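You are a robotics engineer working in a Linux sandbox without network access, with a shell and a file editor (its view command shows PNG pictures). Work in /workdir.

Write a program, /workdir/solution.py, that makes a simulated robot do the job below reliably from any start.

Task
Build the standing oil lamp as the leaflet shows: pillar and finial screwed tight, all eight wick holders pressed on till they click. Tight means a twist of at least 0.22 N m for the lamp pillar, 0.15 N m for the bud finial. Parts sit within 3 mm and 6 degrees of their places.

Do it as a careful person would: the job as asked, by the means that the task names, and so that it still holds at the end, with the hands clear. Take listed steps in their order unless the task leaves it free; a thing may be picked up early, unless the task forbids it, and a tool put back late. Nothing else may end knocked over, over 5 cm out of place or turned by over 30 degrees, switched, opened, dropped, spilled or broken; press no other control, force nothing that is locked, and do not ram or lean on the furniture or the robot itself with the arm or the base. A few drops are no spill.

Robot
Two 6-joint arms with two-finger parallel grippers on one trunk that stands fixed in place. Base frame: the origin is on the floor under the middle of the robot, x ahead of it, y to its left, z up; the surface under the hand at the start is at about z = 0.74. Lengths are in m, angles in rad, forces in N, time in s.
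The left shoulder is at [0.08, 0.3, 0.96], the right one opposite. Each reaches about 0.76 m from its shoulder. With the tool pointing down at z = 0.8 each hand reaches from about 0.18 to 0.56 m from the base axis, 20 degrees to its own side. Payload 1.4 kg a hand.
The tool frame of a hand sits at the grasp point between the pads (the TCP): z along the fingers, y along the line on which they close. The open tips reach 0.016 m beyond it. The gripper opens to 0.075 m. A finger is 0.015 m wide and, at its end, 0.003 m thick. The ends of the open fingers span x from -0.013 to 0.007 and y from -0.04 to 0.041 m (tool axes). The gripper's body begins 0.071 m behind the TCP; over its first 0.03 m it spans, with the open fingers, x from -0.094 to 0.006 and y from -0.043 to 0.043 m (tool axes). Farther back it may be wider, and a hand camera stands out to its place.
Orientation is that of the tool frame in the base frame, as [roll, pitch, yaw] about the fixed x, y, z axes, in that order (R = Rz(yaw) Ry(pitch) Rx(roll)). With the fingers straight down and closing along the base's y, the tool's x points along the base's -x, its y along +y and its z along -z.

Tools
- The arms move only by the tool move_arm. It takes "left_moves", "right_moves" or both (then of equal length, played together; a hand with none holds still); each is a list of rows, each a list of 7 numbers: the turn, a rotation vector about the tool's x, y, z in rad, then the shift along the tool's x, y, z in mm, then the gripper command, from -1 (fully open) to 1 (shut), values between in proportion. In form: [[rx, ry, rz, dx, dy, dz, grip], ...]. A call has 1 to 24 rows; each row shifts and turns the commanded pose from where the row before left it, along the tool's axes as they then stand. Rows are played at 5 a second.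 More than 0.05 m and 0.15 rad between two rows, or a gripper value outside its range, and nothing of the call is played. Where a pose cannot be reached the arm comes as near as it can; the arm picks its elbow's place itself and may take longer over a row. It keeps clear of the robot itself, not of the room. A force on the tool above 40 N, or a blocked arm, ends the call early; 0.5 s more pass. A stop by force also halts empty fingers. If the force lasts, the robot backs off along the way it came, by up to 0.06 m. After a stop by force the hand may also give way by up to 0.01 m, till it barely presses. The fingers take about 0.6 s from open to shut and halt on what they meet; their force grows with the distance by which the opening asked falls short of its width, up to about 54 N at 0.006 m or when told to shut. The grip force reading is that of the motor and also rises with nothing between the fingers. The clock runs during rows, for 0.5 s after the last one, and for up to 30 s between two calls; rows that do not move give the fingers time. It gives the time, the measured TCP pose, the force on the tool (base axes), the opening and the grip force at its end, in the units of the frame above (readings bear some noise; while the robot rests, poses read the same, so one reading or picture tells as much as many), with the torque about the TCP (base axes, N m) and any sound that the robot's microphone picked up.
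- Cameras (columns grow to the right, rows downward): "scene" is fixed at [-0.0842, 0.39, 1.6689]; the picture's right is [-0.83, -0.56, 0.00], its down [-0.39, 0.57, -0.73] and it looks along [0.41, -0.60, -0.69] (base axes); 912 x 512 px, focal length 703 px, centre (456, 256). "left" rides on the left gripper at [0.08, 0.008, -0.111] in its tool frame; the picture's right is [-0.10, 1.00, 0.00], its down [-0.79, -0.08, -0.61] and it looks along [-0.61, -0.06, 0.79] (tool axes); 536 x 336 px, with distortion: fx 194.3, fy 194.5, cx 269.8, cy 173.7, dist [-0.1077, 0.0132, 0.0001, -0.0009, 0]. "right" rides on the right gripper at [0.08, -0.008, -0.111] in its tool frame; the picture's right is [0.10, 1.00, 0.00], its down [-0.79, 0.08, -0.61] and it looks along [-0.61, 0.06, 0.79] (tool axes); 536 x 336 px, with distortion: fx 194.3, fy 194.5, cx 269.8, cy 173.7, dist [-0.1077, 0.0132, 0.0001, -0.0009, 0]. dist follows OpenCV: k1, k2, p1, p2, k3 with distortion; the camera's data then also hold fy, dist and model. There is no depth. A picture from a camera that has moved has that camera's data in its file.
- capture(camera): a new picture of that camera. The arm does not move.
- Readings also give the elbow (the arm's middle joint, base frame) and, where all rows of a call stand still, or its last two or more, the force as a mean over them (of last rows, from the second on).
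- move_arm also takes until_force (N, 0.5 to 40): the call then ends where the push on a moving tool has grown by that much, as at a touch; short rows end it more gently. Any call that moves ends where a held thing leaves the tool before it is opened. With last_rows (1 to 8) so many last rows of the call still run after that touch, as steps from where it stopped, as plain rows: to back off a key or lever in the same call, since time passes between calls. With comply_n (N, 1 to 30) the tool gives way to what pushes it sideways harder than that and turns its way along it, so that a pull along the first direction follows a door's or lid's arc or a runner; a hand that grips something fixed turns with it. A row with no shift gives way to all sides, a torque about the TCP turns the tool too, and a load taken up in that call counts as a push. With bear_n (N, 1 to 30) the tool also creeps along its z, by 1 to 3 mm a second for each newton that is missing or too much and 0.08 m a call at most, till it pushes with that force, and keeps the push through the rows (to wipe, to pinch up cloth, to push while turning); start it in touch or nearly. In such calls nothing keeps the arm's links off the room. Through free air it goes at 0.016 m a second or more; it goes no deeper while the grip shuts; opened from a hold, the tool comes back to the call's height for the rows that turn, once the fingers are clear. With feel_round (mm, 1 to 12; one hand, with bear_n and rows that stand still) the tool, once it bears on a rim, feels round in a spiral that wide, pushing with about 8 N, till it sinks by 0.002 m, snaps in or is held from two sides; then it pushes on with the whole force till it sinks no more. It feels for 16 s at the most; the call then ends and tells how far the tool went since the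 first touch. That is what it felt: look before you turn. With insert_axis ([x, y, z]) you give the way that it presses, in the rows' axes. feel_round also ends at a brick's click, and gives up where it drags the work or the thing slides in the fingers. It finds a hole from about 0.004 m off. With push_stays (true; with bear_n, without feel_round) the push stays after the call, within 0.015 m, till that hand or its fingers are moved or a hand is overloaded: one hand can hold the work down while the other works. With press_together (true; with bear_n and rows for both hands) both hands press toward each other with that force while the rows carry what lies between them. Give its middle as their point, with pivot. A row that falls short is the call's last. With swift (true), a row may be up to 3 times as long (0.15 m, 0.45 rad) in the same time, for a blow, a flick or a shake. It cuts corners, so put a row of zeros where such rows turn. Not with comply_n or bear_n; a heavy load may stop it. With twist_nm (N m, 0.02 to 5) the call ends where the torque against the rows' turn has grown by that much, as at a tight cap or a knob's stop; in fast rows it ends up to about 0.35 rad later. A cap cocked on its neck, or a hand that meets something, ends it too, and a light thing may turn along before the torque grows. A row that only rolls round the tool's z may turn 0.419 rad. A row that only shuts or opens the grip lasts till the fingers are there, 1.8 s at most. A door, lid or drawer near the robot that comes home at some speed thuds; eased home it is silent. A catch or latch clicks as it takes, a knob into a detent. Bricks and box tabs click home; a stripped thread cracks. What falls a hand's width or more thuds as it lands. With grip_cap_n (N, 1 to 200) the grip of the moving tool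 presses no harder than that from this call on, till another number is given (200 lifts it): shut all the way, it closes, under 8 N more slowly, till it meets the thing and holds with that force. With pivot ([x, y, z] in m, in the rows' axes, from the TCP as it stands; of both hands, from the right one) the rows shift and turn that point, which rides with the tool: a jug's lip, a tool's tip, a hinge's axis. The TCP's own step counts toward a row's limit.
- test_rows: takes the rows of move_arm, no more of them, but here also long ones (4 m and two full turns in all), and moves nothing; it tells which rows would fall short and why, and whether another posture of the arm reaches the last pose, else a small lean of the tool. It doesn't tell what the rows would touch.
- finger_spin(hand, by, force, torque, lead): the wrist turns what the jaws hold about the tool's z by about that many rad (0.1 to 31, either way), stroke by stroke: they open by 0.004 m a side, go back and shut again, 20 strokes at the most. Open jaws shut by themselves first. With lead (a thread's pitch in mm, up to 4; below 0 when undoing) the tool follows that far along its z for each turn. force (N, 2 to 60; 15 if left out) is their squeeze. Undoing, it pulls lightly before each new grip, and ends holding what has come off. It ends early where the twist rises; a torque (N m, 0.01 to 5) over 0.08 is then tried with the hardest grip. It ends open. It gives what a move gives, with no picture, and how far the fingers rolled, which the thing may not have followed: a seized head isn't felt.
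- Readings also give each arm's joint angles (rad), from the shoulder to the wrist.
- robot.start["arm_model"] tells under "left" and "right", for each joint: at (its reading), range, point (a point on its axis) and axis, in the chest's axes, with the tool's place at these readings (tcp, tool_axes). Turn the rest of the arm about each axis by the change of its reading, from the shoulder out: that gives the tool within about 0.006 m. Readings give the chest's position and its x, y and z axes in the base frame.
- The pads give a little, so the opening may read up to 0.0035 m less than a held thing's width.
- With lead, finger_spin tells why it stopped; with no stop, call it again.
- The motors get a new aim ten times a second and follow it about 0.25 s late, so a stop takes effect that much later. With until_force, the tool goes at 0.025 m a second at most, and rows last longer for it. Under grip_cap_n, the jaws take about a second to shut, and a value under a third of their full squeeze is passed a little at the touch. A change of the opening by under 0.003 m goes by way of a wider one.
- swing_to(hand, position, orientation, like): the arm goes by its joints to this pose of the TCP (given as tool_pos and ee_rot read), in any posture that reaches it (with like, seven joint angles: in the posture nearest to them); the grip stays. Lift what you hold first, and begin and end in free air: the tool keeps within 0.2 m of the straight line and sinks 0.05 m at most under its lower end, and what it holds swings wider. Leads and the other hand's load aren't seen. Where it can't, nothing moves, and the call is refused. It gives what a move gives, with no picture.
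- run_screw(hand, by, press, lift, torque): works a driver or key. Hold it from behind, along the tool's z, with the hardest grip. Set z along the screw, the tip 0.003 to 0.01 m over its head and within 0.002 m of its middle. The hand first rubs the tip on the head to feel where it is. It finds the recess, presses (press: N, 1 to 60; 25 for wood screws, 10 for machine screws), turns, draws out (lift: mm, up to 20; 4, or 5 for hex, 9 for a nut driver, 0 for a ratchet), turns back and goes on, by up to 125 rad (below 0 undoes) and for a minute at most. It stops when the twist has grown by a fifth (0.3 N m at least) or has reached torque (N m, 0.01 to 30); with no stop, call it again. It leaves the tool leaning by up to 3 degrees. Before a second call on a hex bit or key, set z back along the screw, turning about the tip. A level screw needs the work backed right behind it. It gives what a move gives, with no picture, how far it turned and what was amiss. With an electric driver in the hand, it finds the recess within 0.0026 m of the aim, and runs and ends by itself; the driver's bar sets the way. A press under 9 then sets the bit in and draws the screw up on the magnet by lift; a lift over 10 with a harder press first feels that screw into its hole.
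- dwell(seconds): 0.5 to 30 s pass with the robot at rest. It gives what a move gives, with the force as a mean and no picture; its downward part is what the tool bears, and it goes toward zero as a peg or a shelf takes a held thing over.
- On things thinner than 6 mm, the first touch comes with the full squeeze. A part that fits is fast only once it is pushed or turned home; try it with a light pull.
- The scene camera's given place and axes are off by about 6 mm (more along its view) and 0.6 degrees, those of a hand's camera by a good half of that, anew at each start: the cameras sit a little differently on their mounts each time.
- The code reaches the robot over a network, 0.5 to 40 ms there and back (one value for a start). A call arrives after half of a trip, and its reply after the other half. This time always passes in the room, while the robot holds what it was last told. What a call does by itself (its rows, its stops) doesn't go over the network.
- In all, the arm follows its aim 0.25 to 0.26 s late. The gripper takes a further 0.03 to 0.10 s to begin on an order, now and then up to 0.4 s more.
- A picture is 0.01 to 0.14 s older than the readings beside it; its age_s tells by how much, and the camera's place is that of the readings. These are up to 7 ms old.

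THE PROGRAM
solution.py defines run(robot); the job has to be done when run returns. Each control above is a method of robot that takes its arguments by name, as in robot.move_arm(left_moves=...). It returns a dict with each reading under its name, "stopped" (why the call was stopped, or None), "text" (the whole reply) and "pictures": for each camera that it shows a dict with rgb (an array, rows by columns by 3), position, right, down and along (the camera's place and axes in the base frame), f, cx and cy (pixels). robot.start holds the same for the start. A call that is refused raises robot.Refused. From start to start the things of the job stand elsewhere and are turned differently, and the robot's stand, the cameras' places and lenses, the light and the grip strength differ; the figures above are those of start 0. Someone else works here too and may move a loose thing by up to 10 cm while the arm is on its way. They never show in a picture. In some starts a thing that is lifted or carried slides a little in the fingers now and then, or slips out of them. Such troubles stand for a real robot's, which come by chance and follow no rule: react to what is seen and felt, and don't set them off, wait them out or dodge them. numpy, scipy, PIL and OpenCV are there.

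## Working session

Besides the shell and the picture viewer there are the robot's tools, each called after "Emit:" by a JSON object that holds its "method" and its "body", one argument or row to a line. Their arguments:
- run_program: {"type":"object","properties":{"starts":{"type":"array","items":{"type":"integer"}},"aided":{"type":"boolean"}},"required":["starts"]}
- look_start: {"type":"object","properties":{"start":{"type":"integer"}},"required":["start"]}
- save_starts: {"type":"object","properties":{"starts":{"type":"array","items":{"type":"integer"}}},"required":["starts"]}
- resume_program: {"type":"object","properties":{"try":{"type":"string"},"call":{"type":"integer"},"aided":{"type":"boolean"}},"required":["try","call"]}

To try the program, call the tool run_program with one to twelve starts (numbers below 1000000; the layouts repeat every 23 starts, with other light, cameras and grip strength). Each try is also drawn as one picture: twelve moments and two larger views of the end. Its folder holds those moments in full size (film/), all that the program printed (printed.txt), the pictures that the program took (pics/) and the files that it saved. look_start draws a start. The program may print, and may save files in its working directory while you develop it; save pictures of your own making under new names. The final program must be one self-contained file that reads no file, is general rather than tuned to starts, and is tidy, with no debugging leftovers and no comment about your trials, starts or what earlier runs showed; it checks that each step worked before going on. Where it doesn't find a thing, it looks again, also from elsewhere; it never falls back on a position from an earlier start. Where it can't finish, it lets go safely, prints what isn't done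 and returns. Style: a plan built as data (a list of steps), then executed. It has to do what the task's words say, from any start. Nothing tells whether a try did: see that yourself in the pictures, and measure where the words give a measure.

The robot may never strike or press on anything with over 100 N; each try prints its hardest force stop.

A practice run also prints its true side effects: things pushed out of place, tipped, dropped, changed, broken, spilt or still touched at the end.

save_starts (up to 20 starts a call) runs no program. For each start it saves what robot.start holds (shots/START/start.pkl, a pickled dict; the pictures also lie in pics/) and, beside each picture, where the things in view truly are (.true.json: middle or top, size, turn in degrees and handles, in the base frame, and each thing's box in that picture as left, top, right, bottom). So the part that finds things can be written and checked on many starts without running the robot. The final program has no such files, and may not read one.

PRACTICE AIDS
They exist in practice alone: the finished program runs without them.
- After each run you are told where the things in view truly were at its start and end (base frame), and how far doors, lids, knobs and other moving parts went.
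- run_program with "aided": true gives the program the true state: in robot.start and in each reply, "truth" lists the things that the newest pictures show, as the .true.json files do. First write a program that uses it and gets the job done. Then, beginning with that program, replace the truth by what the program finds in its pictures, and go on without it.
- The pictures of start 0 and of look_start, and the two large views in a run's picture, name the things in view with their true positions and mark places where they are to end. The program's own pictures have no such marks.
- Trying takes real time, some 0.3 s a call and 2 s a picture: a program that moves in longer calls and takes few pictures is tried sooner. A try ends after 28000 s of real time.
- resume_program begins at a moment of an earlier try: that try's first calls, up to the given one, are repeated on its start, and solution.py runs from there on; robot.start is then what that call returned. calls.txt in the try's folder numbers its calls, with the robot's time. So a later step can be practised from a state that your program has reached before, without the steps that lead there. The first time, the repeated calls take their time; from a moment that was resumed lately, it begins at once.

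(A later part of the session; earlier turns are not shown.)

```bash
cd /workdir; ls; wc -l src/*.py; ls runs | tail -20; cat src/a_base.py
```

```text
dev
pics
runs
shots
solution.py
src
start0
view
  471 src/a_base.py
  159 src/b_shapes.py
   91 src/c_room.py
  155 src/d_hand.py
  125 src/e_bench.py
  168 src/f_find.py
  124 src/g_plan.py
  170 src/h_scene.py
 1463 total
007_start0
008_start0
009_start0
010_start0
011_start0
012_start0
012_start5
013_start1
013_start10
013_start13
013_start15
013_start2
013_start5
013_start7
013_start9
014_start1
014_start2
014_start20
014_start4
015_start19
import cv2
import numpy as np
from scipy import ndimage
from scipy.spatial.transform import Rotation

MM = 1e-3
DEG = np.pi / 180
TABLE_Z = 0.74
UP = np.array([0.0, 0.0, 1.0])


# ---------------------------------------------------------------- geometry

def rot(vector):
    return cv2.Rodrigues(np.asarray(vector, float))[0]


def rotvec(matrix):
    return Rotation.from_matrix(matrix[:3, :3]).as_rotvec()


def pose(position=(0, 0, 0), axes=np.eye(3)):
    result = np.eye(4)
    result[:3, :3], result[:3, 3] = axes, position
    return result


def pose_from_axes(position, x, y, z):
    u, _, v = np.linalg.svd(np.array([x, y, z], float).T)
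    return pose(position, u @ v)


def inverse(frame):
    return pose(-frame[:3, :3].T @ frame[:3, 3], frame[:3, :3].T)


def apply(frame, points):
    return np.asarray(points) @ frame[:3, :3].T + frame[:3, 3]


def apply_each(frames, points):
    return points @ np.swapaxes(frames[..., :3, :3], -1, -2) + frames[..., None, :3, 3]


def shifted(frames, shift):
    result = np.array(frames)
    result[..., :3, 3] += shift
    return result


def raised(frames, height):
    return shifted(frames, UP * height)


def turn_about(point, vector):
    """The motion that turns space about a line through a point."""
    axes = rot(vector)
    return pose(point - axes @ point, axes)


def between(a, b, share):
    axes = a[:3, :3] @ rot(share * rotvec(inverse(a) @ b))
    return pose(a[:3, 3] + share * (b[:3, 3] - a[:3, 3]), axes)


def unit(vectors):
    return vectors / (np.linalg.norm(vectors, axis=-1, keepdims=True) + 1e-12)


def length(vectors):
    return np.linalg.norm(vectors, axis=-1)


def wrap(angle, period=2 * np.pi):
    return (angle + period / 2) % period - period / 2


def heading(vector):
    return np.arctan2(vector[1], vector[0])


def along(angle):
    return np.array([np.cos(angle), np.sin(angle), 0.0])


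def turns(axis, angles):
    """Poses turned about the x, y or z axis (0, 1, 2), one for each angle."""
    angles, a, b = np.asarray(angles, float), (axis + 1) % 3, (axis + 2) % 3
    frames = np.tile(np.eye(4), angles.shape + (1, 1))
    frames[..., a, a] = frames[..., b, b] = np.cos(angles)
    frames[..., b, a], frames[..., a, b] = np.sin(angles), -np.sin(angles)
    return frames


def tool_turns(yaw, tilt=0.0, roll=0.0):
    """Fingers down with the gripper's body toward yaw, leaning toward yaw by tilt, rolled about the fingers."""
    return turns(2, yaw) @ turns(1, np.pi - np.asarray(tilt)) @ turns(2, roll)


def grid(*ranges):
    """All combinations of the ranges' values, one array for each range."""
    return [values.ravel() for values in np.meshgrid(*ranges, indexing="ij")]


def thin(points, cell):
    return points[np.unique(np.floor(points / cell).astype(int), axis=0, return_index=True)[1]]


def segment_distance(points, a, b):
    share = np.clip(np.sum((points - a) * (b - a), -1) / np.sum((b - a) ** 2, -1), 0, 1)
    return length(points - a - share[..., None] * (b - a))


# ---------------------------------------------------------------- the arm as it really stands

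class ArmModel:
    """Kinematics of one arm, and the errors between its readings and its true pose."""

    MOVING = [0, 1, 3, 4, 5, 6]
    UPPER, FORE, WRIST, CRANK, ELBOW_BEND = 0.264, 0.2522, 0.074, 0.02, 0.2402
    HAND = np.array([0.044, 0.0, 0.1663])
    # joint zeros (6), camera turn (3), camera shift (3), sag per N m (joints 2 to 5), play (joints 4 and 5),
    # the base's lean (2) and shift (3)
    PRIOR = np.r_[np.zeros(12), np.array([0.05, 0.09, 0.25, 0.5, 0.1, 0.08]) * DEG, np.zeros(5)]
    SPREAD = np.r_[[3 * DEG] * 6, [0.35 * DEG] * 3, [4 * MM] * 3, np.array([0.02, 0.04, 0.15, 0.2, 0.05, 0.05]) * DEG,
                   [0.5 * DEG] * 2, 8 * MM, 8 * MM, 4 * MM]
    JITTER = np.array([0.08, 0.04, 0.05, 0.08, 0.12, 0.12]) * DEG

    def __init__(self, start, side):
        model, chest = start["arm_model"][side], np.array(start["chest position"])
        self.side, self.mirror = side, 1 if side == "right" else -1
        self.at = np.array(model["at"])[self.MOVING]
        self.limits = np.array(model["range"])[self.MOVING]
        self.points = np.array(model["point"])[self.MOVING] + chest
        self.axes = unit(np.array(model["axis"])[self.MOVING])
        self.home = pose_from_axes(model["tcp"] + chest, *model["tool_axes"])
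        self.base = np.r_[self.points[0, :2], self.points[1, 2]]
        self.mount = inverse(self.read(start)) @ camera_pose(start["pictures"][side])
        self.errors = self.PRIOR.copy()

    def read(self, reply):
        axes = Rotation.from_euler("xyz", reply[self.side + "_ee_rot"]).as_matrix()
        return pose(reply[self.side + "_tool_pos"], axes)

    def angles(self, reply):
        return np.array(reply[self.side + "_joint angles"])[self.MOVING]

    def chain(self, q):
        """The tool's pose, and a point and the axis of each joint."""
        frame, points, axes = np.eye(4), [], []
        for point, axis, angle in zip(self.points, self.axes, q - self.at):
            points.append(apply(frame, point))
            axes.append(frame[:3, :3] @ axis)
            frame = frame @ turn_about(point, axis * angle)
        return frame @ self.home, np.array(points), np.array(axes)

    def solve(self, tools):
        """Joint angles for tool poses, and whether the arm is long enough for them."""
        tools = np.asarray(tools)
        wrist = tools[..., :3, 3] - tools[..., :3, :3] @ self.HAND - self.base
        bearing = np.arctan2(wrist[..., 1], wrist[..., 0])
        c, s = np.cos(bearing)[..., None], np.sin(bearing)[..., None]
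        out = c * tools[..., 0, :3] + s * tools[..., 1, :3]
        side = c * tools[..., 1, :3] - s * tools[..., 0, :3]
        pitch = np.arctan2(out[..., 2], tools[..., 2, 2]) % (2 * np.pi)
        u = length(wrist[..., :2]) - self.CRANK - self.WRIST * np.sin(pitch)
        v = wrist[..., 2] - self.WRIST * np.cos(pitch)
        stretch = (u * u + v * v - self.UPPER ** 2 - self.FORE ** 2) / (2 * self.UPPER * self.FORE)
        bend = np.arccos(np.clip(stretch, -1, 1))
        shoulder = np.arctan2(u, v) - np.arctan2(self.FORE * np.sin(bend), self.UPPER + self.FORE * np.cos(bend))
        elbow = bend + self.ELBOW_BEND
        q = np.stack([self.mirror * bearing, shoulder, elbow, pitch - shoulder - elbow,
                      np.pi / 2 - self.mirror * np.arcsin(np.clip(side[..., 2], -1, 1)),
                      self.mirror * np.arctan2(side[..., 0], side[..., 1])], -1)
        return q, abs(stretch) < 1

    def postures(self, tools):
        """Joint angles as they would read at true tool poses, and how far they keep from the joints' limits."""
        q, reached = self.solve(inverse(self.stand()) @ tools)
        q = q - self.errors[:6]
        return q, np.where(reached, self.margin(q), -1.0)

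    def margin(self, q):
        limits = np.minimum(q - self.limits[:, 0], self.limits[:, 1] - q).min(-1)
        return np.minimum(limits, q[..., 2] - self.ELBOW_BEND - 3 * DEG)

    def tools(self, q):
        """True tool poses and skeletons for joint angles as read."""
        tools, skeletons = self.forward(q + self.errors[:6])
        return self.stand() @ tools, apply(self.stand(), skeletons)

    def forward(self, q):
        """Tool poses for arrays of joint angles, and the arm's skeleton: shoulder, elbow, wrist, the wrist's motor."""
        bearing, shoulder, elbow, wrist, swing, roll = np.moveaxis(np.asarray(q)[..., None], -2, 0)
        out = np.concatenate([np.cos(bearing), self.mirror * np.sin(bearing), 0 * bearing], -1)
        side = np.cross(UP, out)

        def way(pitch):
            return np.sin(pitch) * out + np.cos(pitch) * UP

        pitch = shoulder + elbow + wrist
        first = self.base + self.CRANK * out
        second = first + self.UPPER * way(shoulder)
        third = second + self.FORE * way(shoulder + elbow - self.ELBOW_BEND)
        centre = third + self.WRIST * way(pitch)
        z = np.sin(swing) * way(pitch) + self.mirror * np.cos(swing) * side
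        x, y = way(pitch + np.pi / 2), np.cross(z, way(pitch + np.pi / 2))
        x, y = np.cos(roll) * x + self.mirror * np.sin(roll) * y, np.cos(roll) * y - self.mirror * np.sin(roll) * x
        tools = np.zeros(out.shape[:-1] + (4, 4))
        tools[..., :3, :3], tools[..., 3, 3] = np.stack([x, y, z], -1), 1
        tools[..., :3, 3] = centre + tools[..., :3, :3] @ self.HAND
        return tools, np.stack([first, second, third, centre, centre + 0.06 * way(pitch - np.pi / 2)], -2)

    def error_terms(self, q):
        """How the error figures add up to each joint's error in this posture."""
        tool, points, axes = self.chain(q)
        wrist = apply(tool, -self.HAND)
        masses = [(1.4, (points[1] + points[2]) / 2), (1.0, (points[2] + points[3]) / 2),
                  (0.45, 0.7 * wrist + 0.3 * points[3]), (0.9, wrist + 0.053 * tool[:3, 2])]
        terms = np.zeros((6, len(self.PRIOR)))
        terms[:, :6] = np.eye(6)
        for j in range(1, 5):
            moment = sum(mass * (centre - points[j]) for mass, centre in masses[j - 1:])
            torque = 9.81 * (axes[j, 1] * moment[0] - axes[j, 0] * moment[1])
            terms[j, 11 + j] = torque
            if j >= 3:
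                terms[j, 13 + j] = np.tanh(torque / 0.03)
        return terms

    def stand(self):
        return shifted(turn_about(self.base, np.r_[self.errors[18:20], 0]), self.errors[20:23])

    def correction(self, q, slack=0.0):
        """The motion that takes the pose as read to the true pose."""
        true = self.stand() @ self.chain(q + self.error_terms(q) @ self.errors + slack)[0]
        return true @ inverse(self.chain(q)[0])

    def camera_in_tool(self):
        return self.mount @ pose(self.errors[9:12], rot(self.errors[6:9]))

    def twists(self, q, camera):
        """The camera's twist (turn, then shift at the origin) for each error figure and for each joint."""
        terms = self.error_terms(q)
        _, points, axes = self.chain(q + terms @ self.errors)
        points, axes = apply(self.stand(), points), axes @ self.stand()[:3, :3].T
        joints = np.vstack([axes.T, np.cross(points, axes).T])
        figures = joints @ terms
        figures[:, 6:9] = np.vstack([camera[:3, :3], np.cross(camera[:3, 3], camera[:3, :3].T).T])
        figures[3:, 9:12] = camera[:3, :3]
        figures[:, 18:20] = np.vstack([np.eye(3), np.cross(self.base, np.eye(3)).T])[:, :2]
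        figures[3:, 20:23] = np.eye(3)
        return figures, joints


# ---------------------------------------------------------------- pictures

def camera_pose(picture):
    return pose_from_axes(picture["position"], picture["right"], picture["down"], picture["along"])


def blur(image, sigma):
    return cv2.GaussianBlur(image, (0, 0), sigma)


def grown(mask, pixels):
    """A mask widened by so many pixels, or narrowed if that is negative."""
    disc = cv2.getStructuringElement(cv2.MORPH_ELLIPSE, (2 * abs(pixels) + 1,) * 2)
    return (cv2.dilate if pixels > 0 else cv2.erode)(np.uint8(mask), disc) > 0


def sample(image, pixels, outside=0.0):
    """Bilinear values of an image at an array of pixels."""
    flat = np.asarray(pixels, np.float32).reshape(-1, 2)
    padded = np.zeros((len(flat) // 512 + 1, 512, 2), np.float32)
    padded.reshape(-1, 2)[:len(flat)] = flat
    values = cv2.remap(image, padded, None, cv2.INTER_LINEAR, borderValue=(outside,) * 4)
    return values.reshape(-1, *image.shape[2:])[:len(flat)].reshape(np.shape(pixels)[:-1] + image.shape[2:])


class View:
    """A picture with its camera's pose. Its pixels are sorted into table, warm (brass, wood) and pale (paper)."""

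    def __init__(self, picture, arm=None, reply=None):
        self.rgb = np.asarray(picture["rgb"]).astype(np.float32)
        self.focal = np.array([picture["f"], picture.get("fy", picture["f"])])
        self.centre = np.array([picture["cx"], picture["cy"]], float)
        self.dist = np.array(picture.get("dist", np.zeros(5)), float)
        self.given = self.camera = camera_pose(picture)
        self.arm, self.slack = arm, np.zeros(6)
        if arm:
            self.q, self.gap = arm.angles(reply), reply[arm.side + "_finger_gap"]
            self.place()
        red, green, blue = np.moveaxis(np.log(blur(self.rgb, 0.8) + 6), 2, 0)
        teal = (green - red > 0.15) & (blue - red > 0.1) & (green - blue > -0.12)
        hue, light = np.median([(blue - red)[teal], green[teal]], 1) if teal.sum() > 200 else (0.35, 4.9)
        self.table = (blue - red > 0.45 * hue) & (green - red > 0.12) & (green - blue > -0.12)
        self.warm = (green - blue > 0.2) & ~self.table
        self.pale = (green > light + 0.2) & ~self.warm & ~self.table

    def place(self):
        """Put the camera where the arm's model says that it was."""
        arm = self.arm
        self.tool = arm.correction(self.q, self.slack) @ self.given @ inverse(arm.mount)
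        self.camera = self.tool @ arm.camera_in_tool()

    @property
    def eye(self):
        return self.camera[:3, 3]

    def project(self, points):
        local = (points - self.eye) @ self.camera[:3, :3]
        x, y = np.moveaxis(local[..., :2] / np.maximum(local[..., 2:], 1e-4), -1, 0)
        k1, k2, p1, p2, _ = self.dist
        r2 = np.minimum(x * x + y * y, 6.0)
        scale = 1 + r2 * (k1 + k2 * r2)
        bent = [x * scale + 2 * p1 * x * y + p2 * (r2 + 2 * x * x), y * scale + p1 * (r2 + 2 * y * y) + 2 * p2 * x * y]
        return np.clip(np.stack(bent, -1) * self.focal + self.centre, -9e3, 9e3)

    def region(self, corners):
        """The pixels within a flat polygon in space."""
        rim = np.linspace(corners, np.roll(corners, -1, 0), 60, axis=1).reshape(-1, 3)
        local = apply(inverse(self.camera), rim)
        local[:, 2] = np.maximum(local[:, 2], length(local[:, :2]) / 2.4)
        mask = np.zeros(self.table.shape, np.uint8)
        return cv2.fillPoly(mask, [np.int32(self.project(apply(self.camera, local)) * 16)], 1, shift=4) > 0

    def inside(self, pixels, border=2):
        rows, columns = self.rgb.shape[:2]
        return np.all((pixels > border) & (pixels < np.array([columns, rows]) - 1 - border), -1)


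# ---------------------------------------------------------------- the table's grain as a reference

class TableMap:
    """A mosaic of the table top's grain. Matching pictures by it calibrates the arms and places each picture."""

    CELL, ORIGIN, SHAPE = 1.25 * MM, np.array([-0.05, -1.0]), (800, 1400)
    HALF_PATCH, STRIDE = 18, 24

    def __init__(self):
        self.total = np.zeros(self.SHAPE, np.float32)
        self.weight = np.zeros(self.SHAPE, np.float32)

    @classmethod
    def points(cls, cells):
        xy = cls.ORIGIN + np.asarray(cells) * cls.CELL
        return np.concatenate([xy, np.full(xy.shape[:-1] + (1,), TABLE_Z)], -1)

    @classmethod
    def grain(cls, view):
        """The view's band-passed table grain seen from straight above, and the weight of each cell."""
        coarse = cls.points(np.moveaxis(np.mgrid[1.5:cls.SHAPE[0]:4, 1.5:cls.SHAPE[1]:4], 0, -1))
        pixels = cv2.resize(view.project(coarse).astype(np.float32), cls.SHAPE[::-1])
        distance = length(coarse - view.eye)
        sharp = np.clip(1.25 - distance ** 1.5 / np.sqrt(view.eye[2] - TABLE_Z) / view.focal[0] / (3.2 * MM), 0, 1)
        clear = cv2.erode(view.table.astype(np.uint8), np.ones((7, 7)), borderValue=0).astype(np.float32)
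        weight = (cv2.remap(clear, pixels, None, cv2.INTER_LINEAR) > 0.99) * cv2.resize(
            sharp.astype(np.float32), cls.SHAPE[::-1])
        mask = (weight > 0).astype(np.float32)
        shade = cv2.remap(blur(np.log(view.rgb.sum(2) + 9), 0.5), pixels, None, cv2.INTER_LINEAR) * mask
        fine, broad = (blur(shade, sigma) / (blur(mask, sigma) + 1e-6) for sigma in (1.0, 3.2))
        return np.clip(fine - broad, -0.015, 0.015) * mask, weight

    @classmethod
    def match(cls, first, second, reach):
        """Table points in the first grain picture, the same in the second, and how sure each pair is."""
        (a, mask_a), (b, mask_b) = [(image, (weight > 0).astype(np.float32)) for image, weight in (first, second)]
        half, steps = cls.HALF_PATCH, int(np.ceil(reach / cls.CELL)) + 1
        edge = half + steps
        cover = cv2.blur(mask_a * mask_b, (2 * half + 1,) * 2)[edge:-edge:cls.STRIDE, edge:-edge:cls.STRIDE]
        found = []
        for i, j in np.argwhere(cover > 0.4) * cls.STRIDE + edge:
            patch = np.s_[i - half:i + half + 1, j - half:j + half + 1]
            window = np.s_[i - edge:i + edge + 1, j - edge:j + edge + 1]
            cross, own, other, area = (cv2.matchTemplate(big, small, cv2.TM_CCORR) for big, small in (
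                (b[window], a[patch]), (mask_b[window], a[patch] ** 2),
                (b[window] ** 2, mask_a[patch]), (mask_b[window], mask_a[patch])))
            score = cross / np.sqrt(np.maximum(own * other, 1e-10)) * (area > 0.25 * a[patch].size)
            sure = score * np.sqrt(np.maximum(area, 0) / a[patch].size)
            u, v = np.unravel_index(sure.argmax(), sure.shape)
            if sure[u, v] < 0.33 or not (0 < u < 2 * steps and 0 < v < 2 * steps):
                continue
            fine = [np.clip((low - high) / (2 * min(low + high - 2 * top, -1e-6)), -1, 1)
                    for low, top, high in (score[u - 1:u + 2, v], score[u, v - 1:v + 2])]
            middle = np.argwhere(mask_a[patch] * mask_b[patch] > 0).mean(0) + (i - half, j - half)
            found.append([*middle, *(middle + (u - steps, v - steps) + fine), sure[u, v]])
        found = np.array(found).reshape(-1, 5)
        return cls.points(found[:, :2]), cls.points(found[:, 2:4]), found[:, 4]

    @staticmethod
    def ground(view, local):
        """Where rays (as points in the camera's frame) meet the table, and how that moves with the camera's twist."""
        rays = local @ view.camera[:3, :3].T
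        points = view.eye + rays * ((TABLE_Z - view.eye[2]) / rays[:, 2:])
        slide = np.zeros((len(rays), 2, 3))
        slide[:, 0, 0] = slide[:, 1, 1] = 1
        slide[:, :, 2] = -rays[:, :2] / rays[:, 2:]
        return points[:, :2], np.concatenate([np.cross(points[:, None], slide), slide], 2)

    def calibrate(self, views, reaches=(0.04, 0.025, 0.01, 0.004, 0.003)):
        """Fit the arms' errors so that all views agree on the grain. Returns how many matches agree."""
        agreeing = 0
        for reach in reaches:
            grains = [self.grain(view) for view in views]
            seen = [weight[::8, ::8] > 0 for _, weight in grains]
            links = []
            for i, view in enumerate(views):
                shared = [np.sum(seen[i] & seen[j]) for j in range(i)]
                for j in set(np.argsort(shared)[-4:]) | set(range(max(i - 2, 0), i)):
                    a, b, sure = self.match(grains[i], grains[j], reach)
                    if len(sure) >= 4:
                        links.append((i, j, apply(inverse(view.camera), a), apply(inverse(views[j].camera), b), sure))
            agreeing = self._adjust(views, links, reach)
        self.total[:], self.weight[:] = 0, 0
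        for view in views:
            self.add(self.grain(view))
        return agreeing

    def _adjust(self, views, links, reach):
        arms = list({view.arm.side: view.arm for view in views}.values())
        count = len(ArmModel.PRIOR)
        spread = np.r_[np.tile(ArmModel.SPREAD, len(arms)), np.tile(ArmModel.JITTER, len(views))]
        agreeing = 0
        for scale in np.geomspace(reach / 2, max(reach / 16, 0.5 * MM), 10):
            twists = np.zeros((len(views), 6, len(spread)))
            for i, view in enumerate(views):
                first, own = count * arms.index(view.arm), count * len(arms) + 6 * i
                twists[i, :, first:first + count], twists[i, :, own:own + 6] = view.arm.twists(view.q, view.camera)
            offset = np.concatenate([arm.errors - arm.PRIOR for arm in arms] + [view.slack for view in views])
            normal, pull, agreeing = np.diag(spread ** -2), offset / spread ** 2, 0
            for i, j, a, b, sure in links:
                (here, move_a), (there, move_b) = self.ground(views[i], a), self.ground(views[j], b)
                miss = length(here - there)
                weight = np.repeat(sure ** 2 / (1 + (miss / scale) ** 2) ** 2 / (1.5 * scale) ** 2, 2)
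                move, both = np.concatenate([move_a, -move_b], 2).reshape(-1, 12), np.vstack([twists[i], twists[j]])
                normal += both.T @ ((move.T * weight) @ move) @ both
                pull += both.T @ ((move.T * weight) @ (here - there).ravel())
                agreeing += np.sum(miss < MM)
            step = -np.linalg.solve(normal, pull)
            for k, arm in enumerate(arms):
                arm.errors = arm.errors + step[count * k:count * (k + 1)]
            for view, change in zip(views, step[count * len(arms):].reshape(-1, 6)):
                view.slack = view.slack + change
                view.place()
        return agreeing

    def add(self, grain):
        self.total += grain[0] * grain[1] ** 2
        self.weight += grain[1] ** 2

    def register(self, view):
        """Correct a hand camera's pose by the mosaic, and add the picture to it. True if they matched."""
        mosaic = (self.total / (self.weight + 1e-6), self.weight)
        a, b, sure = self.match(self.grain(view), mosaic, 5 * MM)
        local, spread, miss = apply(inverse(view.camera), a), 1.5 * ArmModel.JITTER, np.zeros(0)
        for scale in np.geomspace(3 * MM, 0.5 * MM, 8) if len(sure) >= 6 else ():
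            here, move = self.ground(view, local)
            miss = length(here - b[:, :2])
            weight = np.repeat(sure ** 2 / (1 + (miss / scale) ** 2) ** 2 / scale ** 2, 2)
            move = move.reshape(-1, 6) @ view.arm.twists(view.q, view.camera)[1]
            view.slack = view.slack - np.linalg.solve(
                (move.T * weight) @ move + np.diag(spread ** -2),
                (move.T * weight) @ (here - b[:, :2]).ravel() + view.slack / spread ** 2)
            view.place()
        view.matches = int(np.sum(miss < MM))
        if view.matches < 6:
            view.slack = np.zeros(6)
            view.place()
            return False
        self.add(self.grain(view))
        return True
```

```bash
cd /workdir; cat src/b_shapes.py src/c_room.py src/d_hand.py
```

```text
from a_base import *
from scipy.spatial import ConvexHull


# ---------------------------------------------------------------- the lamp's parts

class Shape:
    """A turned part, given by its profile in mm (radius, height), with beaks drawn out of its rim if it has any."""

    def __init__(self, name, profile, grip, beaks=0, beak=None, pins=(0, 0)):
        self.name, self.beaks = name, beaks
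        self.grip_height, self.grip_width = np.array(grip) * MM
        self.profile = np.array(profile, float) * MM
        self.height, self.base_radius = self.profile[:, 1].max(), self.profile[1, 0]
        pieces = [np.linspace(a, b, int(length(b - a) / (3 * MM)) + 1, endpoint=False)
                  for a, b in zip(self.profile, self.profile[1:])]
        radii, heights = np.vstack(pieces + [self.profile[-1:]]).T[:, :, None]
        count = 180 if beaks else 96 if radii.max() > 30 * MM else 48
        angles = np.arange(count) * 2 * np.pi / count
        heights = heights + 0 * angles
        if beaks:
            reach, half_width, rise, power = beak
            point = np.clip(1 - abs(wrap(angles, 2 * np.pi / beaks)) / (half_width * DEG), 0, 1) ** power
            share = np.clip((radii - radii.max()) / (9 * MM) + 1, 0, 1) * point
            radii, heights = radii + share * reach * MM, heights + share * rise * MM
        self.grid = np.stack([radii * np.cos(angles), radii * np.sin(angles), heights], -1)
        self.radius = float(length(self.grid[..., :2]).max())
        low, high = self.grid[:-1], self.grid[1:]
        self.quads = np.stack([low, np.roll(low, -1, 1), np.roll(high, -1, 1), high], 2)
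        self.middles = self.quads.mean(2)
        self.normals = unit(np.cross(self.quads[:, :, 2] - self.quads[:, :, 0],
                                     self.quads[:, :, 3] - self.quads[:, :, 1]))
        self.pins = [(pins[0] * along(2 * np.pi * k / beaks) + pins[1] * UP) * MM for k in range(beaks)]
        pins = [pin + UP * height * MM + along(angle) * 1.8 * MM
                for pin in self.pins for height in (3, 7) for angle in np.arange(4) * np.pi / 2]
        self.cloud = np.vstack([thin(self.grid[:len(pieces[0]) - 1:-1].reshape(-1, 3), 3.5 * MM), *pins])
        self.skin = thin(self.grid.reshape(-1, 3), max(self.radius / 14, 1.2 * MM))
        self.hull = np.array([along(angle) * self.radius + UP * height
                              for angle in np.arange(8) * np.pi / 4 for height in (0, self.height)])

    def rests(self):
        """The ways in which the part can rest on a level surface, upright first, with its middle over the origin."""
        if self.radius > 0.04:
            return [np.eye(4)]
        (r, z), (last_r, last_z) = self.profile[1:].T, self.profile[:-1].T
        middle = UP * np.average((z + last_z) / 2, weights=(z - last_z) * (r * r + r * last_r + last_r * last_r))
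        section = np.vstack([self.profile, self.profile * (-1, 1)])
        hull, found = ConvexHull(section), []
        for ends, (out, up, offset) in zip(section[hull.simplices], hull.equations):
            spots = np.sort((ends - middle[::2]) @ (-up, out))
            if out > -1e-6 and spots[0] < 0.5 * MM and spots[1] > -0.5 * MM and spots[1] - spots[0] > 2.5 * MM:
                frame = turns(1, np.arctan2(out, -up))
                found.append(shifted(frame, -apply(frame, middle) * (1, 1, 0) - UP * offset))
        return sorted(found, key=lambda frame: -frame[2, 2])

    def distance(self, points):
        """Roughly, from points in the part's frame to the cylinder round it."""
        return np.maximum(length(points[..., :2]) - self.radius, abs(points[..., 2] - self.height / 2) - self.height / 2)

    def outline(self, view, frame):
        """Points of the part (in its own frame) on its outline in a view, and the outward normals in the picture."""
        eye = apply(inverse(frame), view.eye)
        front = np.sum(self.normals * (eye - self.middles), -1) > 0
        k, j = np.nonzero(front[:-1] != front[1:])
        m, n = np.nonzero(front != np.roll(front, -1, 1))
        ends = np.vstack([self.quads[k, j, 2:], self.quads[m, n, 1:3]])
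        hidden = np.vstack([self.middles[k + front[k, j], j], self.middles[m, (n + front[m, n]) % front.shape[1]]])
        pixels = view.project(apply(frame, ends))
        middle, run = pixels.mean(1), pixels[:, 1] - pixels[:, 0]
        normals = unit(run[:, ::-1] * (1, -1))
        normals *= np.sign(np.sum(normals * (middle - view.project(apply(frame, hidden))), 1))[:, None]
        keep = view.inside(middle, 5)
        if keep.any():
            corner = middle[keep].min(0) - 4
            mask = self.paint(view, frame, corner, middle[keep].max(0) + 4 - corner, 2, front)
            keep &= sample(mask, (middle + normals - corner) * 2) < 0.5
        return ends.mean(1)[keep], normals[keep], np.minimum(length(run), 2.0)[keep]

    def paint(self, view, frame, corner, size, zoom=1, front=None):
        """The part's silhouette within a window of the view."""
        if front is None:
            front = np.sum(self.normals * (apply(inverse(frame), view.eye) - self.middles), -1) > 0
        mask = np.zeros(np.ceil(np.asarray(size)[::-1] * zoom).astype(int), np.float32)
        for quad in np.int32((view.project(apply(frame, self.quads[front])) - corner) * zoom * 16):
            cv2.fillConvexPoly(mask, quad, 1.0, shift=4)
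        return mask


def dish_profile(rim, rim_height, height):
    """Only a dish's bright lip counts as its outline: the wall below mirrors the table."""
    return [(0, rim_height - 1.6), (rim - 1, rim_height - 1.5), (rim, rim_height - 0.8), (rim - 0.7, rim_height),
            (rim - 9, 3), (12.2, 3), (12.2, height), (0, height)]


FOOT = Shape("foot", [(0, 2), (65.3, 2), (65.3, 7.2), (61.3, 11.6), (56, 14), (42, 21.5), (21.5, 28), (21.5, 32),
                      (3.7, 32), (3.9, 113), (3, 114), (0, 114)], (70, 7.6))
DRIP_PLATE = Shape("drip plate", dish_profile(53.4, 12.1, 24), (15.5, 25.4))
KNOP = Shape("knop", [(0, 0), (12.8, 0), (12.8, 3), (21.5, 14.7), (21.5, 19), (12.8, 27), (12.6, 30), (0, 30)],
             (14, 43))
RING = Shape("ribbed ring", [(0, 0), (14.5, 0), (17.3, 2.7), (17.3, 15), (15, 17.6), (0, 17.6)], (12.5, 34.6))
PILLAR = Shape("pillar", [(0, 0), (16, 0), (16, 5), (11.8, 9), (11.8, 33), (17.2, 37), (17.2, 40.2), (2.9, 40.2),
                          (3, 127), (2, 128), (0, 128)], (68, 6))
FIVE_DISH = Shape("five-beaked dish", dish_profile(63.4, 12.1, 24), (15.5, 25.4), 5, (13.6, 10.9, 0.85, 1.05), (45, 3))
BALUSTER = Shape("baluster", [(0, 0), (12.4, 0), (12.4, 2), (8.5, 6.4), (15.4, 14.5), (15.4, 17.6), (9.2, 28),
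                              (12.4, 30), (12.4, 32), (0, 32)], (14, 31))
THREE_DISH = Shape("three-beaked dish", dish_profile(45.1, 12.4, 22), (15.5, 25.4), 3, (14.1, 15.9, 0.9, 1.35), (26, 3))
FINIAL = Shape("finial", [(0, 0), (13.4, 0), (13.4, 12.5), (7, 15.5), (12, 21), (12.9, 27), (7.1, 38.4), (1, 48),
                          (0, 48)], (25, 26))
HOLDER = Shape("wick holder", [(0, 0), (6.85, 0), (6.85, 16.7), (3.8, 20.2), (1.9, 20.5), (2.8, 24.3), (1.1, 31),
                               (0, 31)], (13, 13.7))
SHAPES = (FOOT, DRIP_PLATE, KNOP, RING, PILLAR, FIVE_DISH, BALUSTER, THREE_DISH, FINIAL, HOLDER)


class Thing:
    """A part and where it is. While it is held, in_hand is its pose in the tool's frame."""

    def __init__(self, shape, frame):
        self.shape, self.frame, self.in_hand = shape, frame, None

    @property
    def position(self):
        return self.frame[:3, 3]

    @property
    def middle(self):
        return apply(self.frame, UP * min(self.shape.grip_height, self.shape.height / 2))

    @property
    def points(self):
        return apply(self.frame, self.shape.cloud)

    @property
    def upright(self):
        return self.frame[2, 2] > 0.9

    @property
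    def yaw(self):
        return heading(self.frame[:, 0])


def edge_image(view):
    """Colour channels in which the outlines of brass stand out more than its highlights."""
    if not hasattr(view, "edges"):
        red, green, blue = np.moveaxis(np.sqrt(blur(view.rgb, 0.5) + 4), 2, 0)
        view.edges = np.dstack([red - blue, 1.5 * (green - (red + blue) / 2), 0.2 * (red + green + blue) / 3])
    return view.edges


def find_edges(view, pixels, normals, reach):
    """For outline points, how far out along their normals the edge lies (pixels), and how clear it is."""
    steps = np.arange(-reach - 1, reach + 1.01, 0.5)
    strip = sample(edge_image(view), pixels[:, None] + steps[:, None] * normals[:, None])
    slope = length(strip[:, 2:] - strip[:, :-2])
    left, peak, right = slope[:, :-2], slope[:, 1:-1], slope[:, 2:]
    score = (peak >= left) * (peak > right) * np.minimum(peak, 0.6) * np.exp(-0.7 * (steps[2:-2] / reach) ** 2)
    rows, best = np.arange(len(pixels)), score.argmax(1)
    left, peak, right = left[rows, best], peak[rows, best], right[rows, best]
    offset = steps[2:-2][best] + 0.25 * (left - right) / np.minimum(left + right - 2 * peak, -1e-6)
    return offset, np.clip((peak - 0.06) / 0.25, 0, 1) * (score[rows, best] > 0)
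from b_shapes import *


# ---------------------------------------------------------------- the room that an arm takes up

class Solid:
    """Convex blocks, given by their corners in mm, with a table of distances to them."""

    def __init__(self, blocks, cell):
        blocks = [np.array(block, float) * MM for block in blocks]
        self.blocks, self.corners, self.cell = blocks, np.vstack(blocks), cell
        self.low = self.corners.min(0) - 0.045
        self.last = np.int32((self.corners.max(0) + 0.045 - self.low) / cell)
        filled = np.zeros(self.last + 1, bool)
        for block in blocks:
            first, last = (np.int32((end - self.low) / cell) for end in (block.min(0), block.max(0) + 2 * cell))
            window = tuple(slice(a, b) for a, b in zip(first, last))
            points, planes = np.moveaxis(np.mgrid[window], 0, -1) * cell + self.low, ConvexHull(block).equations
            filled[window] |= np.all(points @ planes[:, :3].T + planes[:, 3] < cell / 3, -1)
        inner, outer = ndimage.distance_transform_edt(filled), ndimage.distance_transform_edt(~filled)
        self.table = np.float32((outer - inner) * cell)

    def distance(self, points):
        cells = np.clip(np.int32((points - self.low) / self.cell + 0.5), 0, self.last)
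        return self.table[cells[..., 0], cells[..., 1], cells[..., 2]]


def slabs(*levels):
    """Corners of a block from its sections (z, x from, x to, y from, y to)."""
    return [(x, y, z) for z, *sides in levels for x in sides[:2] for y in sides[2:]]


FINGER = Solid([slabs((16, -8, 6.5, 0, 3), (0, -20, 6.5, 0, 5), (-20, -35, 6.5, 0, 10)),
                slabs((-20, -35, 6.5, 0, 10), (-38, -55, 6.5, 0, 17)),
                slabs((-38, -55, 6.5, 0, 17), (-52, -94, 6.5, 0, 23), (-64, -94, 6.5, 0, 15))], MM)
PALM = Solid([slabs((-64, -94, 6.5, -43, 43), (-101, -94, 6.5, -43, 43)),
              [(-44 + 31 * np.cos(a), 31 * np.sin(a), z) for a in np.arange(8) * np.pi / 4 for z in (-95, -200)],
              slabs((-100, -96, -60, -18, 18), (-136, -96, -60, -18, 18)),
              slabs((-125, -44, 90, -16, 16), (-139, -44, 90, -16, 16)),
              [(x, y, z) for x, z in ((95, -113), (113, -133), (93, -149), (76, -129)) for y in (-22, 22)]], 2 * MM)


def hand_corners(gap):
    finger = FINGER.corners + (0, gap / 2, 0)
    return np.vstack([finger, finger * (1, -1, 1), PALM.corners])


def hand_distance(local, gap):
    """Distance from points in the tool frame to the hand."""
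    beside = np.stack([local[..., 0], abs(local[..., 1]) - gap / 2, local[..., 2]], -1)
    return np.minimum(FINGER.distance(beside), PALM.distance(local))


def trunk_distance(corners):
    beyond = np.stack([corners[..., 0] - 0.165, abs(corners[..., 1]) - 0.45, abs(corners[..., 2] - 0.83) - 0.05], -1)
    return beyond.max(-1).min(-1)


def own_clearance(model, q, gap):
    """For arrays of joint angles, how far the hand keeps from the table, the trunk and its own arm.

    The further a place is from the fingertips, the less exactly it is known, and the more room it is given.
    """
    (tools, skeletons), own = model.tools(q), hand_corners(gap)
    corners = apply_each(tools, own)
    return np.min([(corners[..., 2] - TABLE_Z - 0.03 * length(own)).min(-1) + 0.002,
                   trunk_distance(apply_each(model.forward(q)[0], own)), trunk_distance(corners) + 0.015,
                   segment_distance(corners, skeletons[:, :1], skeletons[:, 1:2]).min(-1) - 0.055,
                   segment_distance(corners, model.base, model.base - 0.1 * UP).min(-1) - 0.09], 0)


def clearance(model, q, gap, points, load=None):
    """For arrays of joint angles, how far the arm, its hand and its load keep from points."""
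    tools, skeletons = model.tools(q)
    corners, room = apply_each(tools, hand_corners(gap)), np.full(len(q), 0.04)
    tall = thin(points[points[:, 2] > TABLE_Z + 0.09], 0.012)
    for part in np.array_split(np.arange(len(q)), len(q) // 30 + 1) if len(q) else ():
        def near(cloud, places, reach):
            return np.float32(cloud[np.all((cloud > places.min((0, 1)) - reach) & (cloud < places.max((0, 1)) + reach), 1)])

        frames = np.float32(tools[part])
        local = (near(points, corners[part], 0.12 if load else 0.04) - frames[:, None, :3, 3]) @ frames[:, :3, :3]
        found = [hand_distance(local, gap) - 0.02 * np.minimum(length(local), 0.2)]
        beside = near(tall, skeletons[part], 0.1)
        for link, radius in enumerate((0.055, 0.06, 0.045, 0.042)):
            found.append(segment_distance(beside, skeletons[part, link, None], skeletons[part, link + 1, None]) - radius)
        if load:
            found.append(load.shape.distance(apply(inverse(load.in_hand), local)))
            found.append(apply_each(tools[part] @ load.in_hand, load.shape.hull)[..., 2] - TABLE_Z)
        room[part] = np.concatenate(found, 1).min(1, initial=0.04)
    return room
from c_room import *


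# ---------------------------------------------------------------- moving a hand

class Trouble(Exception):
    """A step did not go as meant."""


class Hand:
    """One arm, moved by true poses of its tool."""

    OPEN = 0.075

    def __init__(self, robot, side):
        self.robot, self.side, self.reply = robot, side, robot.start
        self.model = ArmModel(robot.start, side)
        self.command, self.grip = self.model.read(robot.start), -1.0
        self.lead, self.slack = np.zeros(6), np.zeros(6)
        self.load, self.sounds = None, ""

    @property
    def q(self):
        return self.model.solve(self.model.read(self.reply))[0]

    @property
    def tool(self):
        return self.model.correction(self.q, self.slack) @ self.model.read(self.reply)

    @property
    def gap(self):
        return self.reply[self.side + "_finger_gap"]

    @property
    def push(self):
        """The force with which the hand bears down."""
        return self.reply.get(self.side + "_mean force", self.reply[self.side + "_wrist_force"])[2]

    @property
    def twist(self):
        return self.reply[self.side + "_wrist_torque"][2]

    def as_read(self, tool):
        """The pose that the arm reads when its tool truly stands at this one."""
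        q = self.model.postures(tool)[0]
        for _ in range(2):
            read = inverse(self.model.correction(q, self.slack)) @ tool
            q = self.model.solve(read)[0]
        return read

    def rows_to(self, command, step=0.045):
        start, self.command = self.command, command
        change = inverse(start) @ command
        count = int(max(length(change[:3, 3]) / step, length(rotvec(change)) / 0.145)) + 1
        poses = [between(start, command, k / count) for k in range(count + 1)]
        changes = [inverse(a) @ b for a, b in zip(poses, poses[1:])]
        return [np.r_[rotvec(change), change[:3, 3] / MM, self.grip].tolist() for change in changes]

    def still(self, count):
        return [[0.0] * 6 + [self.grip]] * count

    def play(self, rows):
        """Play rows. It is trouble if they are cut short, or if the load has left the fingers."""
        for first in range(0, len(rows), 24):
            self.reply = self.robot.move_arm(**{self.side + "_moves": rows[first:first + 24]})
            self.sounds += str(self.reply.get("heard", ""))
            cause = self.reply["stopped"] or next((key for key in self.reply if "out of reach" in key), None)
            if cause:
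                self.command = self.model.read(self.reply)
                self.lead[:] = 0
            if self.load and self.gap < 0.5 * self.load.shape.grip_width:
                name, self.load = self.load.shape.name, None
                raise Trouble(f"the {name} slipped out of the fingers")
            if cause:
                raise Trouble(cause)

    def go(self, *tools, step=0.012, rest=1):
        """Go through true poses, in straight lines."""
        rows = []
        for tool in tools:
            read = self.as_read(tool)
            rows += self.rows_to(pose(read[:3, 3] + self.lead[3:], rot(self.lead[:3]) @ read[:3, :3]), step)
        self.play(rows + self.still(rest))

    def travel(self, space, tool):
        """Go to a true pose: straight out into free air, round what is in the way, and straight in."""
        start = self.tool
        leaving, entering = space.way_out(start), space.way_out(tool)
        way = space.route(*self.model.postures(np.array([leaving, entering]))[0])
        if way is None:
            raise Trouble("no free way")
        if leaving is not start:
            self.go(leaving)
        self.lead[:], self.slack, rows = 0, np.zeros(6), []
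        for first, last, room in zip(way[0], way[0][1:], way[1]):
            for q in space.line(first, last, float(np.clip(2 * room, 0.015, 0.06)))[1:]:
                rows += self.rows_to(self.model.forward(q)[0])
            rows += self.still(1)
        self.play(rows)
        if entering is not tool:
            self.settle(entering, 2 * MM)
            self.go(tool)

    def miss(self, tool):
        now = self.tool
        return np.r_[rotvec(tool @ inverse(now)), tool[:3, 3] - now[:3, 3]]

    def learn(self, tool, axes=(1, 1, 1)):
        """Lead the command by what the soft joints fall short of this pose."""
        miss = self.miss(tool)
        self.lead += 0.7 * np.r_[miss[:3] * (abs(miss[:3]) > 0.6 * DEG), miss[3:] * axes]
        self.lead = np.clip(self.lead, *np.outer((-1, 1), np.repeat((4 * DEG, 0.02), 3)))

    def settle(self, tool, tolerance=0.7 * MM):
        for _ in range(5):
            self.go(tool)
            miss = self.miss(tool)
            if length(miss[3:]) < tolerance and length(miss[:3]) < 1.2 * DEG:
                break
            self.learn(tool)

    def lower(self, tool, free, beyond=0.0, give=3 * MM, step=3 * MM, guided=False):
        """Go straight down to a pose, or a little beyond it. Returns how far above the pose the hand ends.

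        Down to the height free above the pose nothing can be in the way. Further down, the hand stops once it is
        held up by more than give, or at a click. A guided hand leaves it to a rod to keep it in line.
        """
        height, self.sounds = self.tool[2, 3] - tool[2, 3], ""
        while height > -beyond + 1e-6 and "snap" not in self.sounds:
            height = max(height - max(step, min(0.4 * (height - free), 0.01)), -beyond)
            aim = raised(tool, height)
            self.go(aim)
            held = -self.miss(aim)[5]
            if height < free and held > give:
                break
            if not guided:
                self.learn(aim, (1, 1, height >= free) if height >= free or held < MM else (0, 0, 0))
        return self.tool[2, 3] - tool[2, 3]

    def relax(self):
        """Stop pushing on what the hand touches."""
        self.go(self.tool)

    def open_to(self, gap):
        grip, self.load = float(np.clip(1 - 2 * gap / self.OPEN, -1, 1)), None
        if grip != self.grip:
            self.grip = grip
            self.play(self.still(2))

    def shut(self):
        self.grip = 1.0
        self.play(self.still(3))

    def picture(self):
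        return View(self.robot.capture(camera=self.side)["pictures"][self.side], self.model, self.reply)
```

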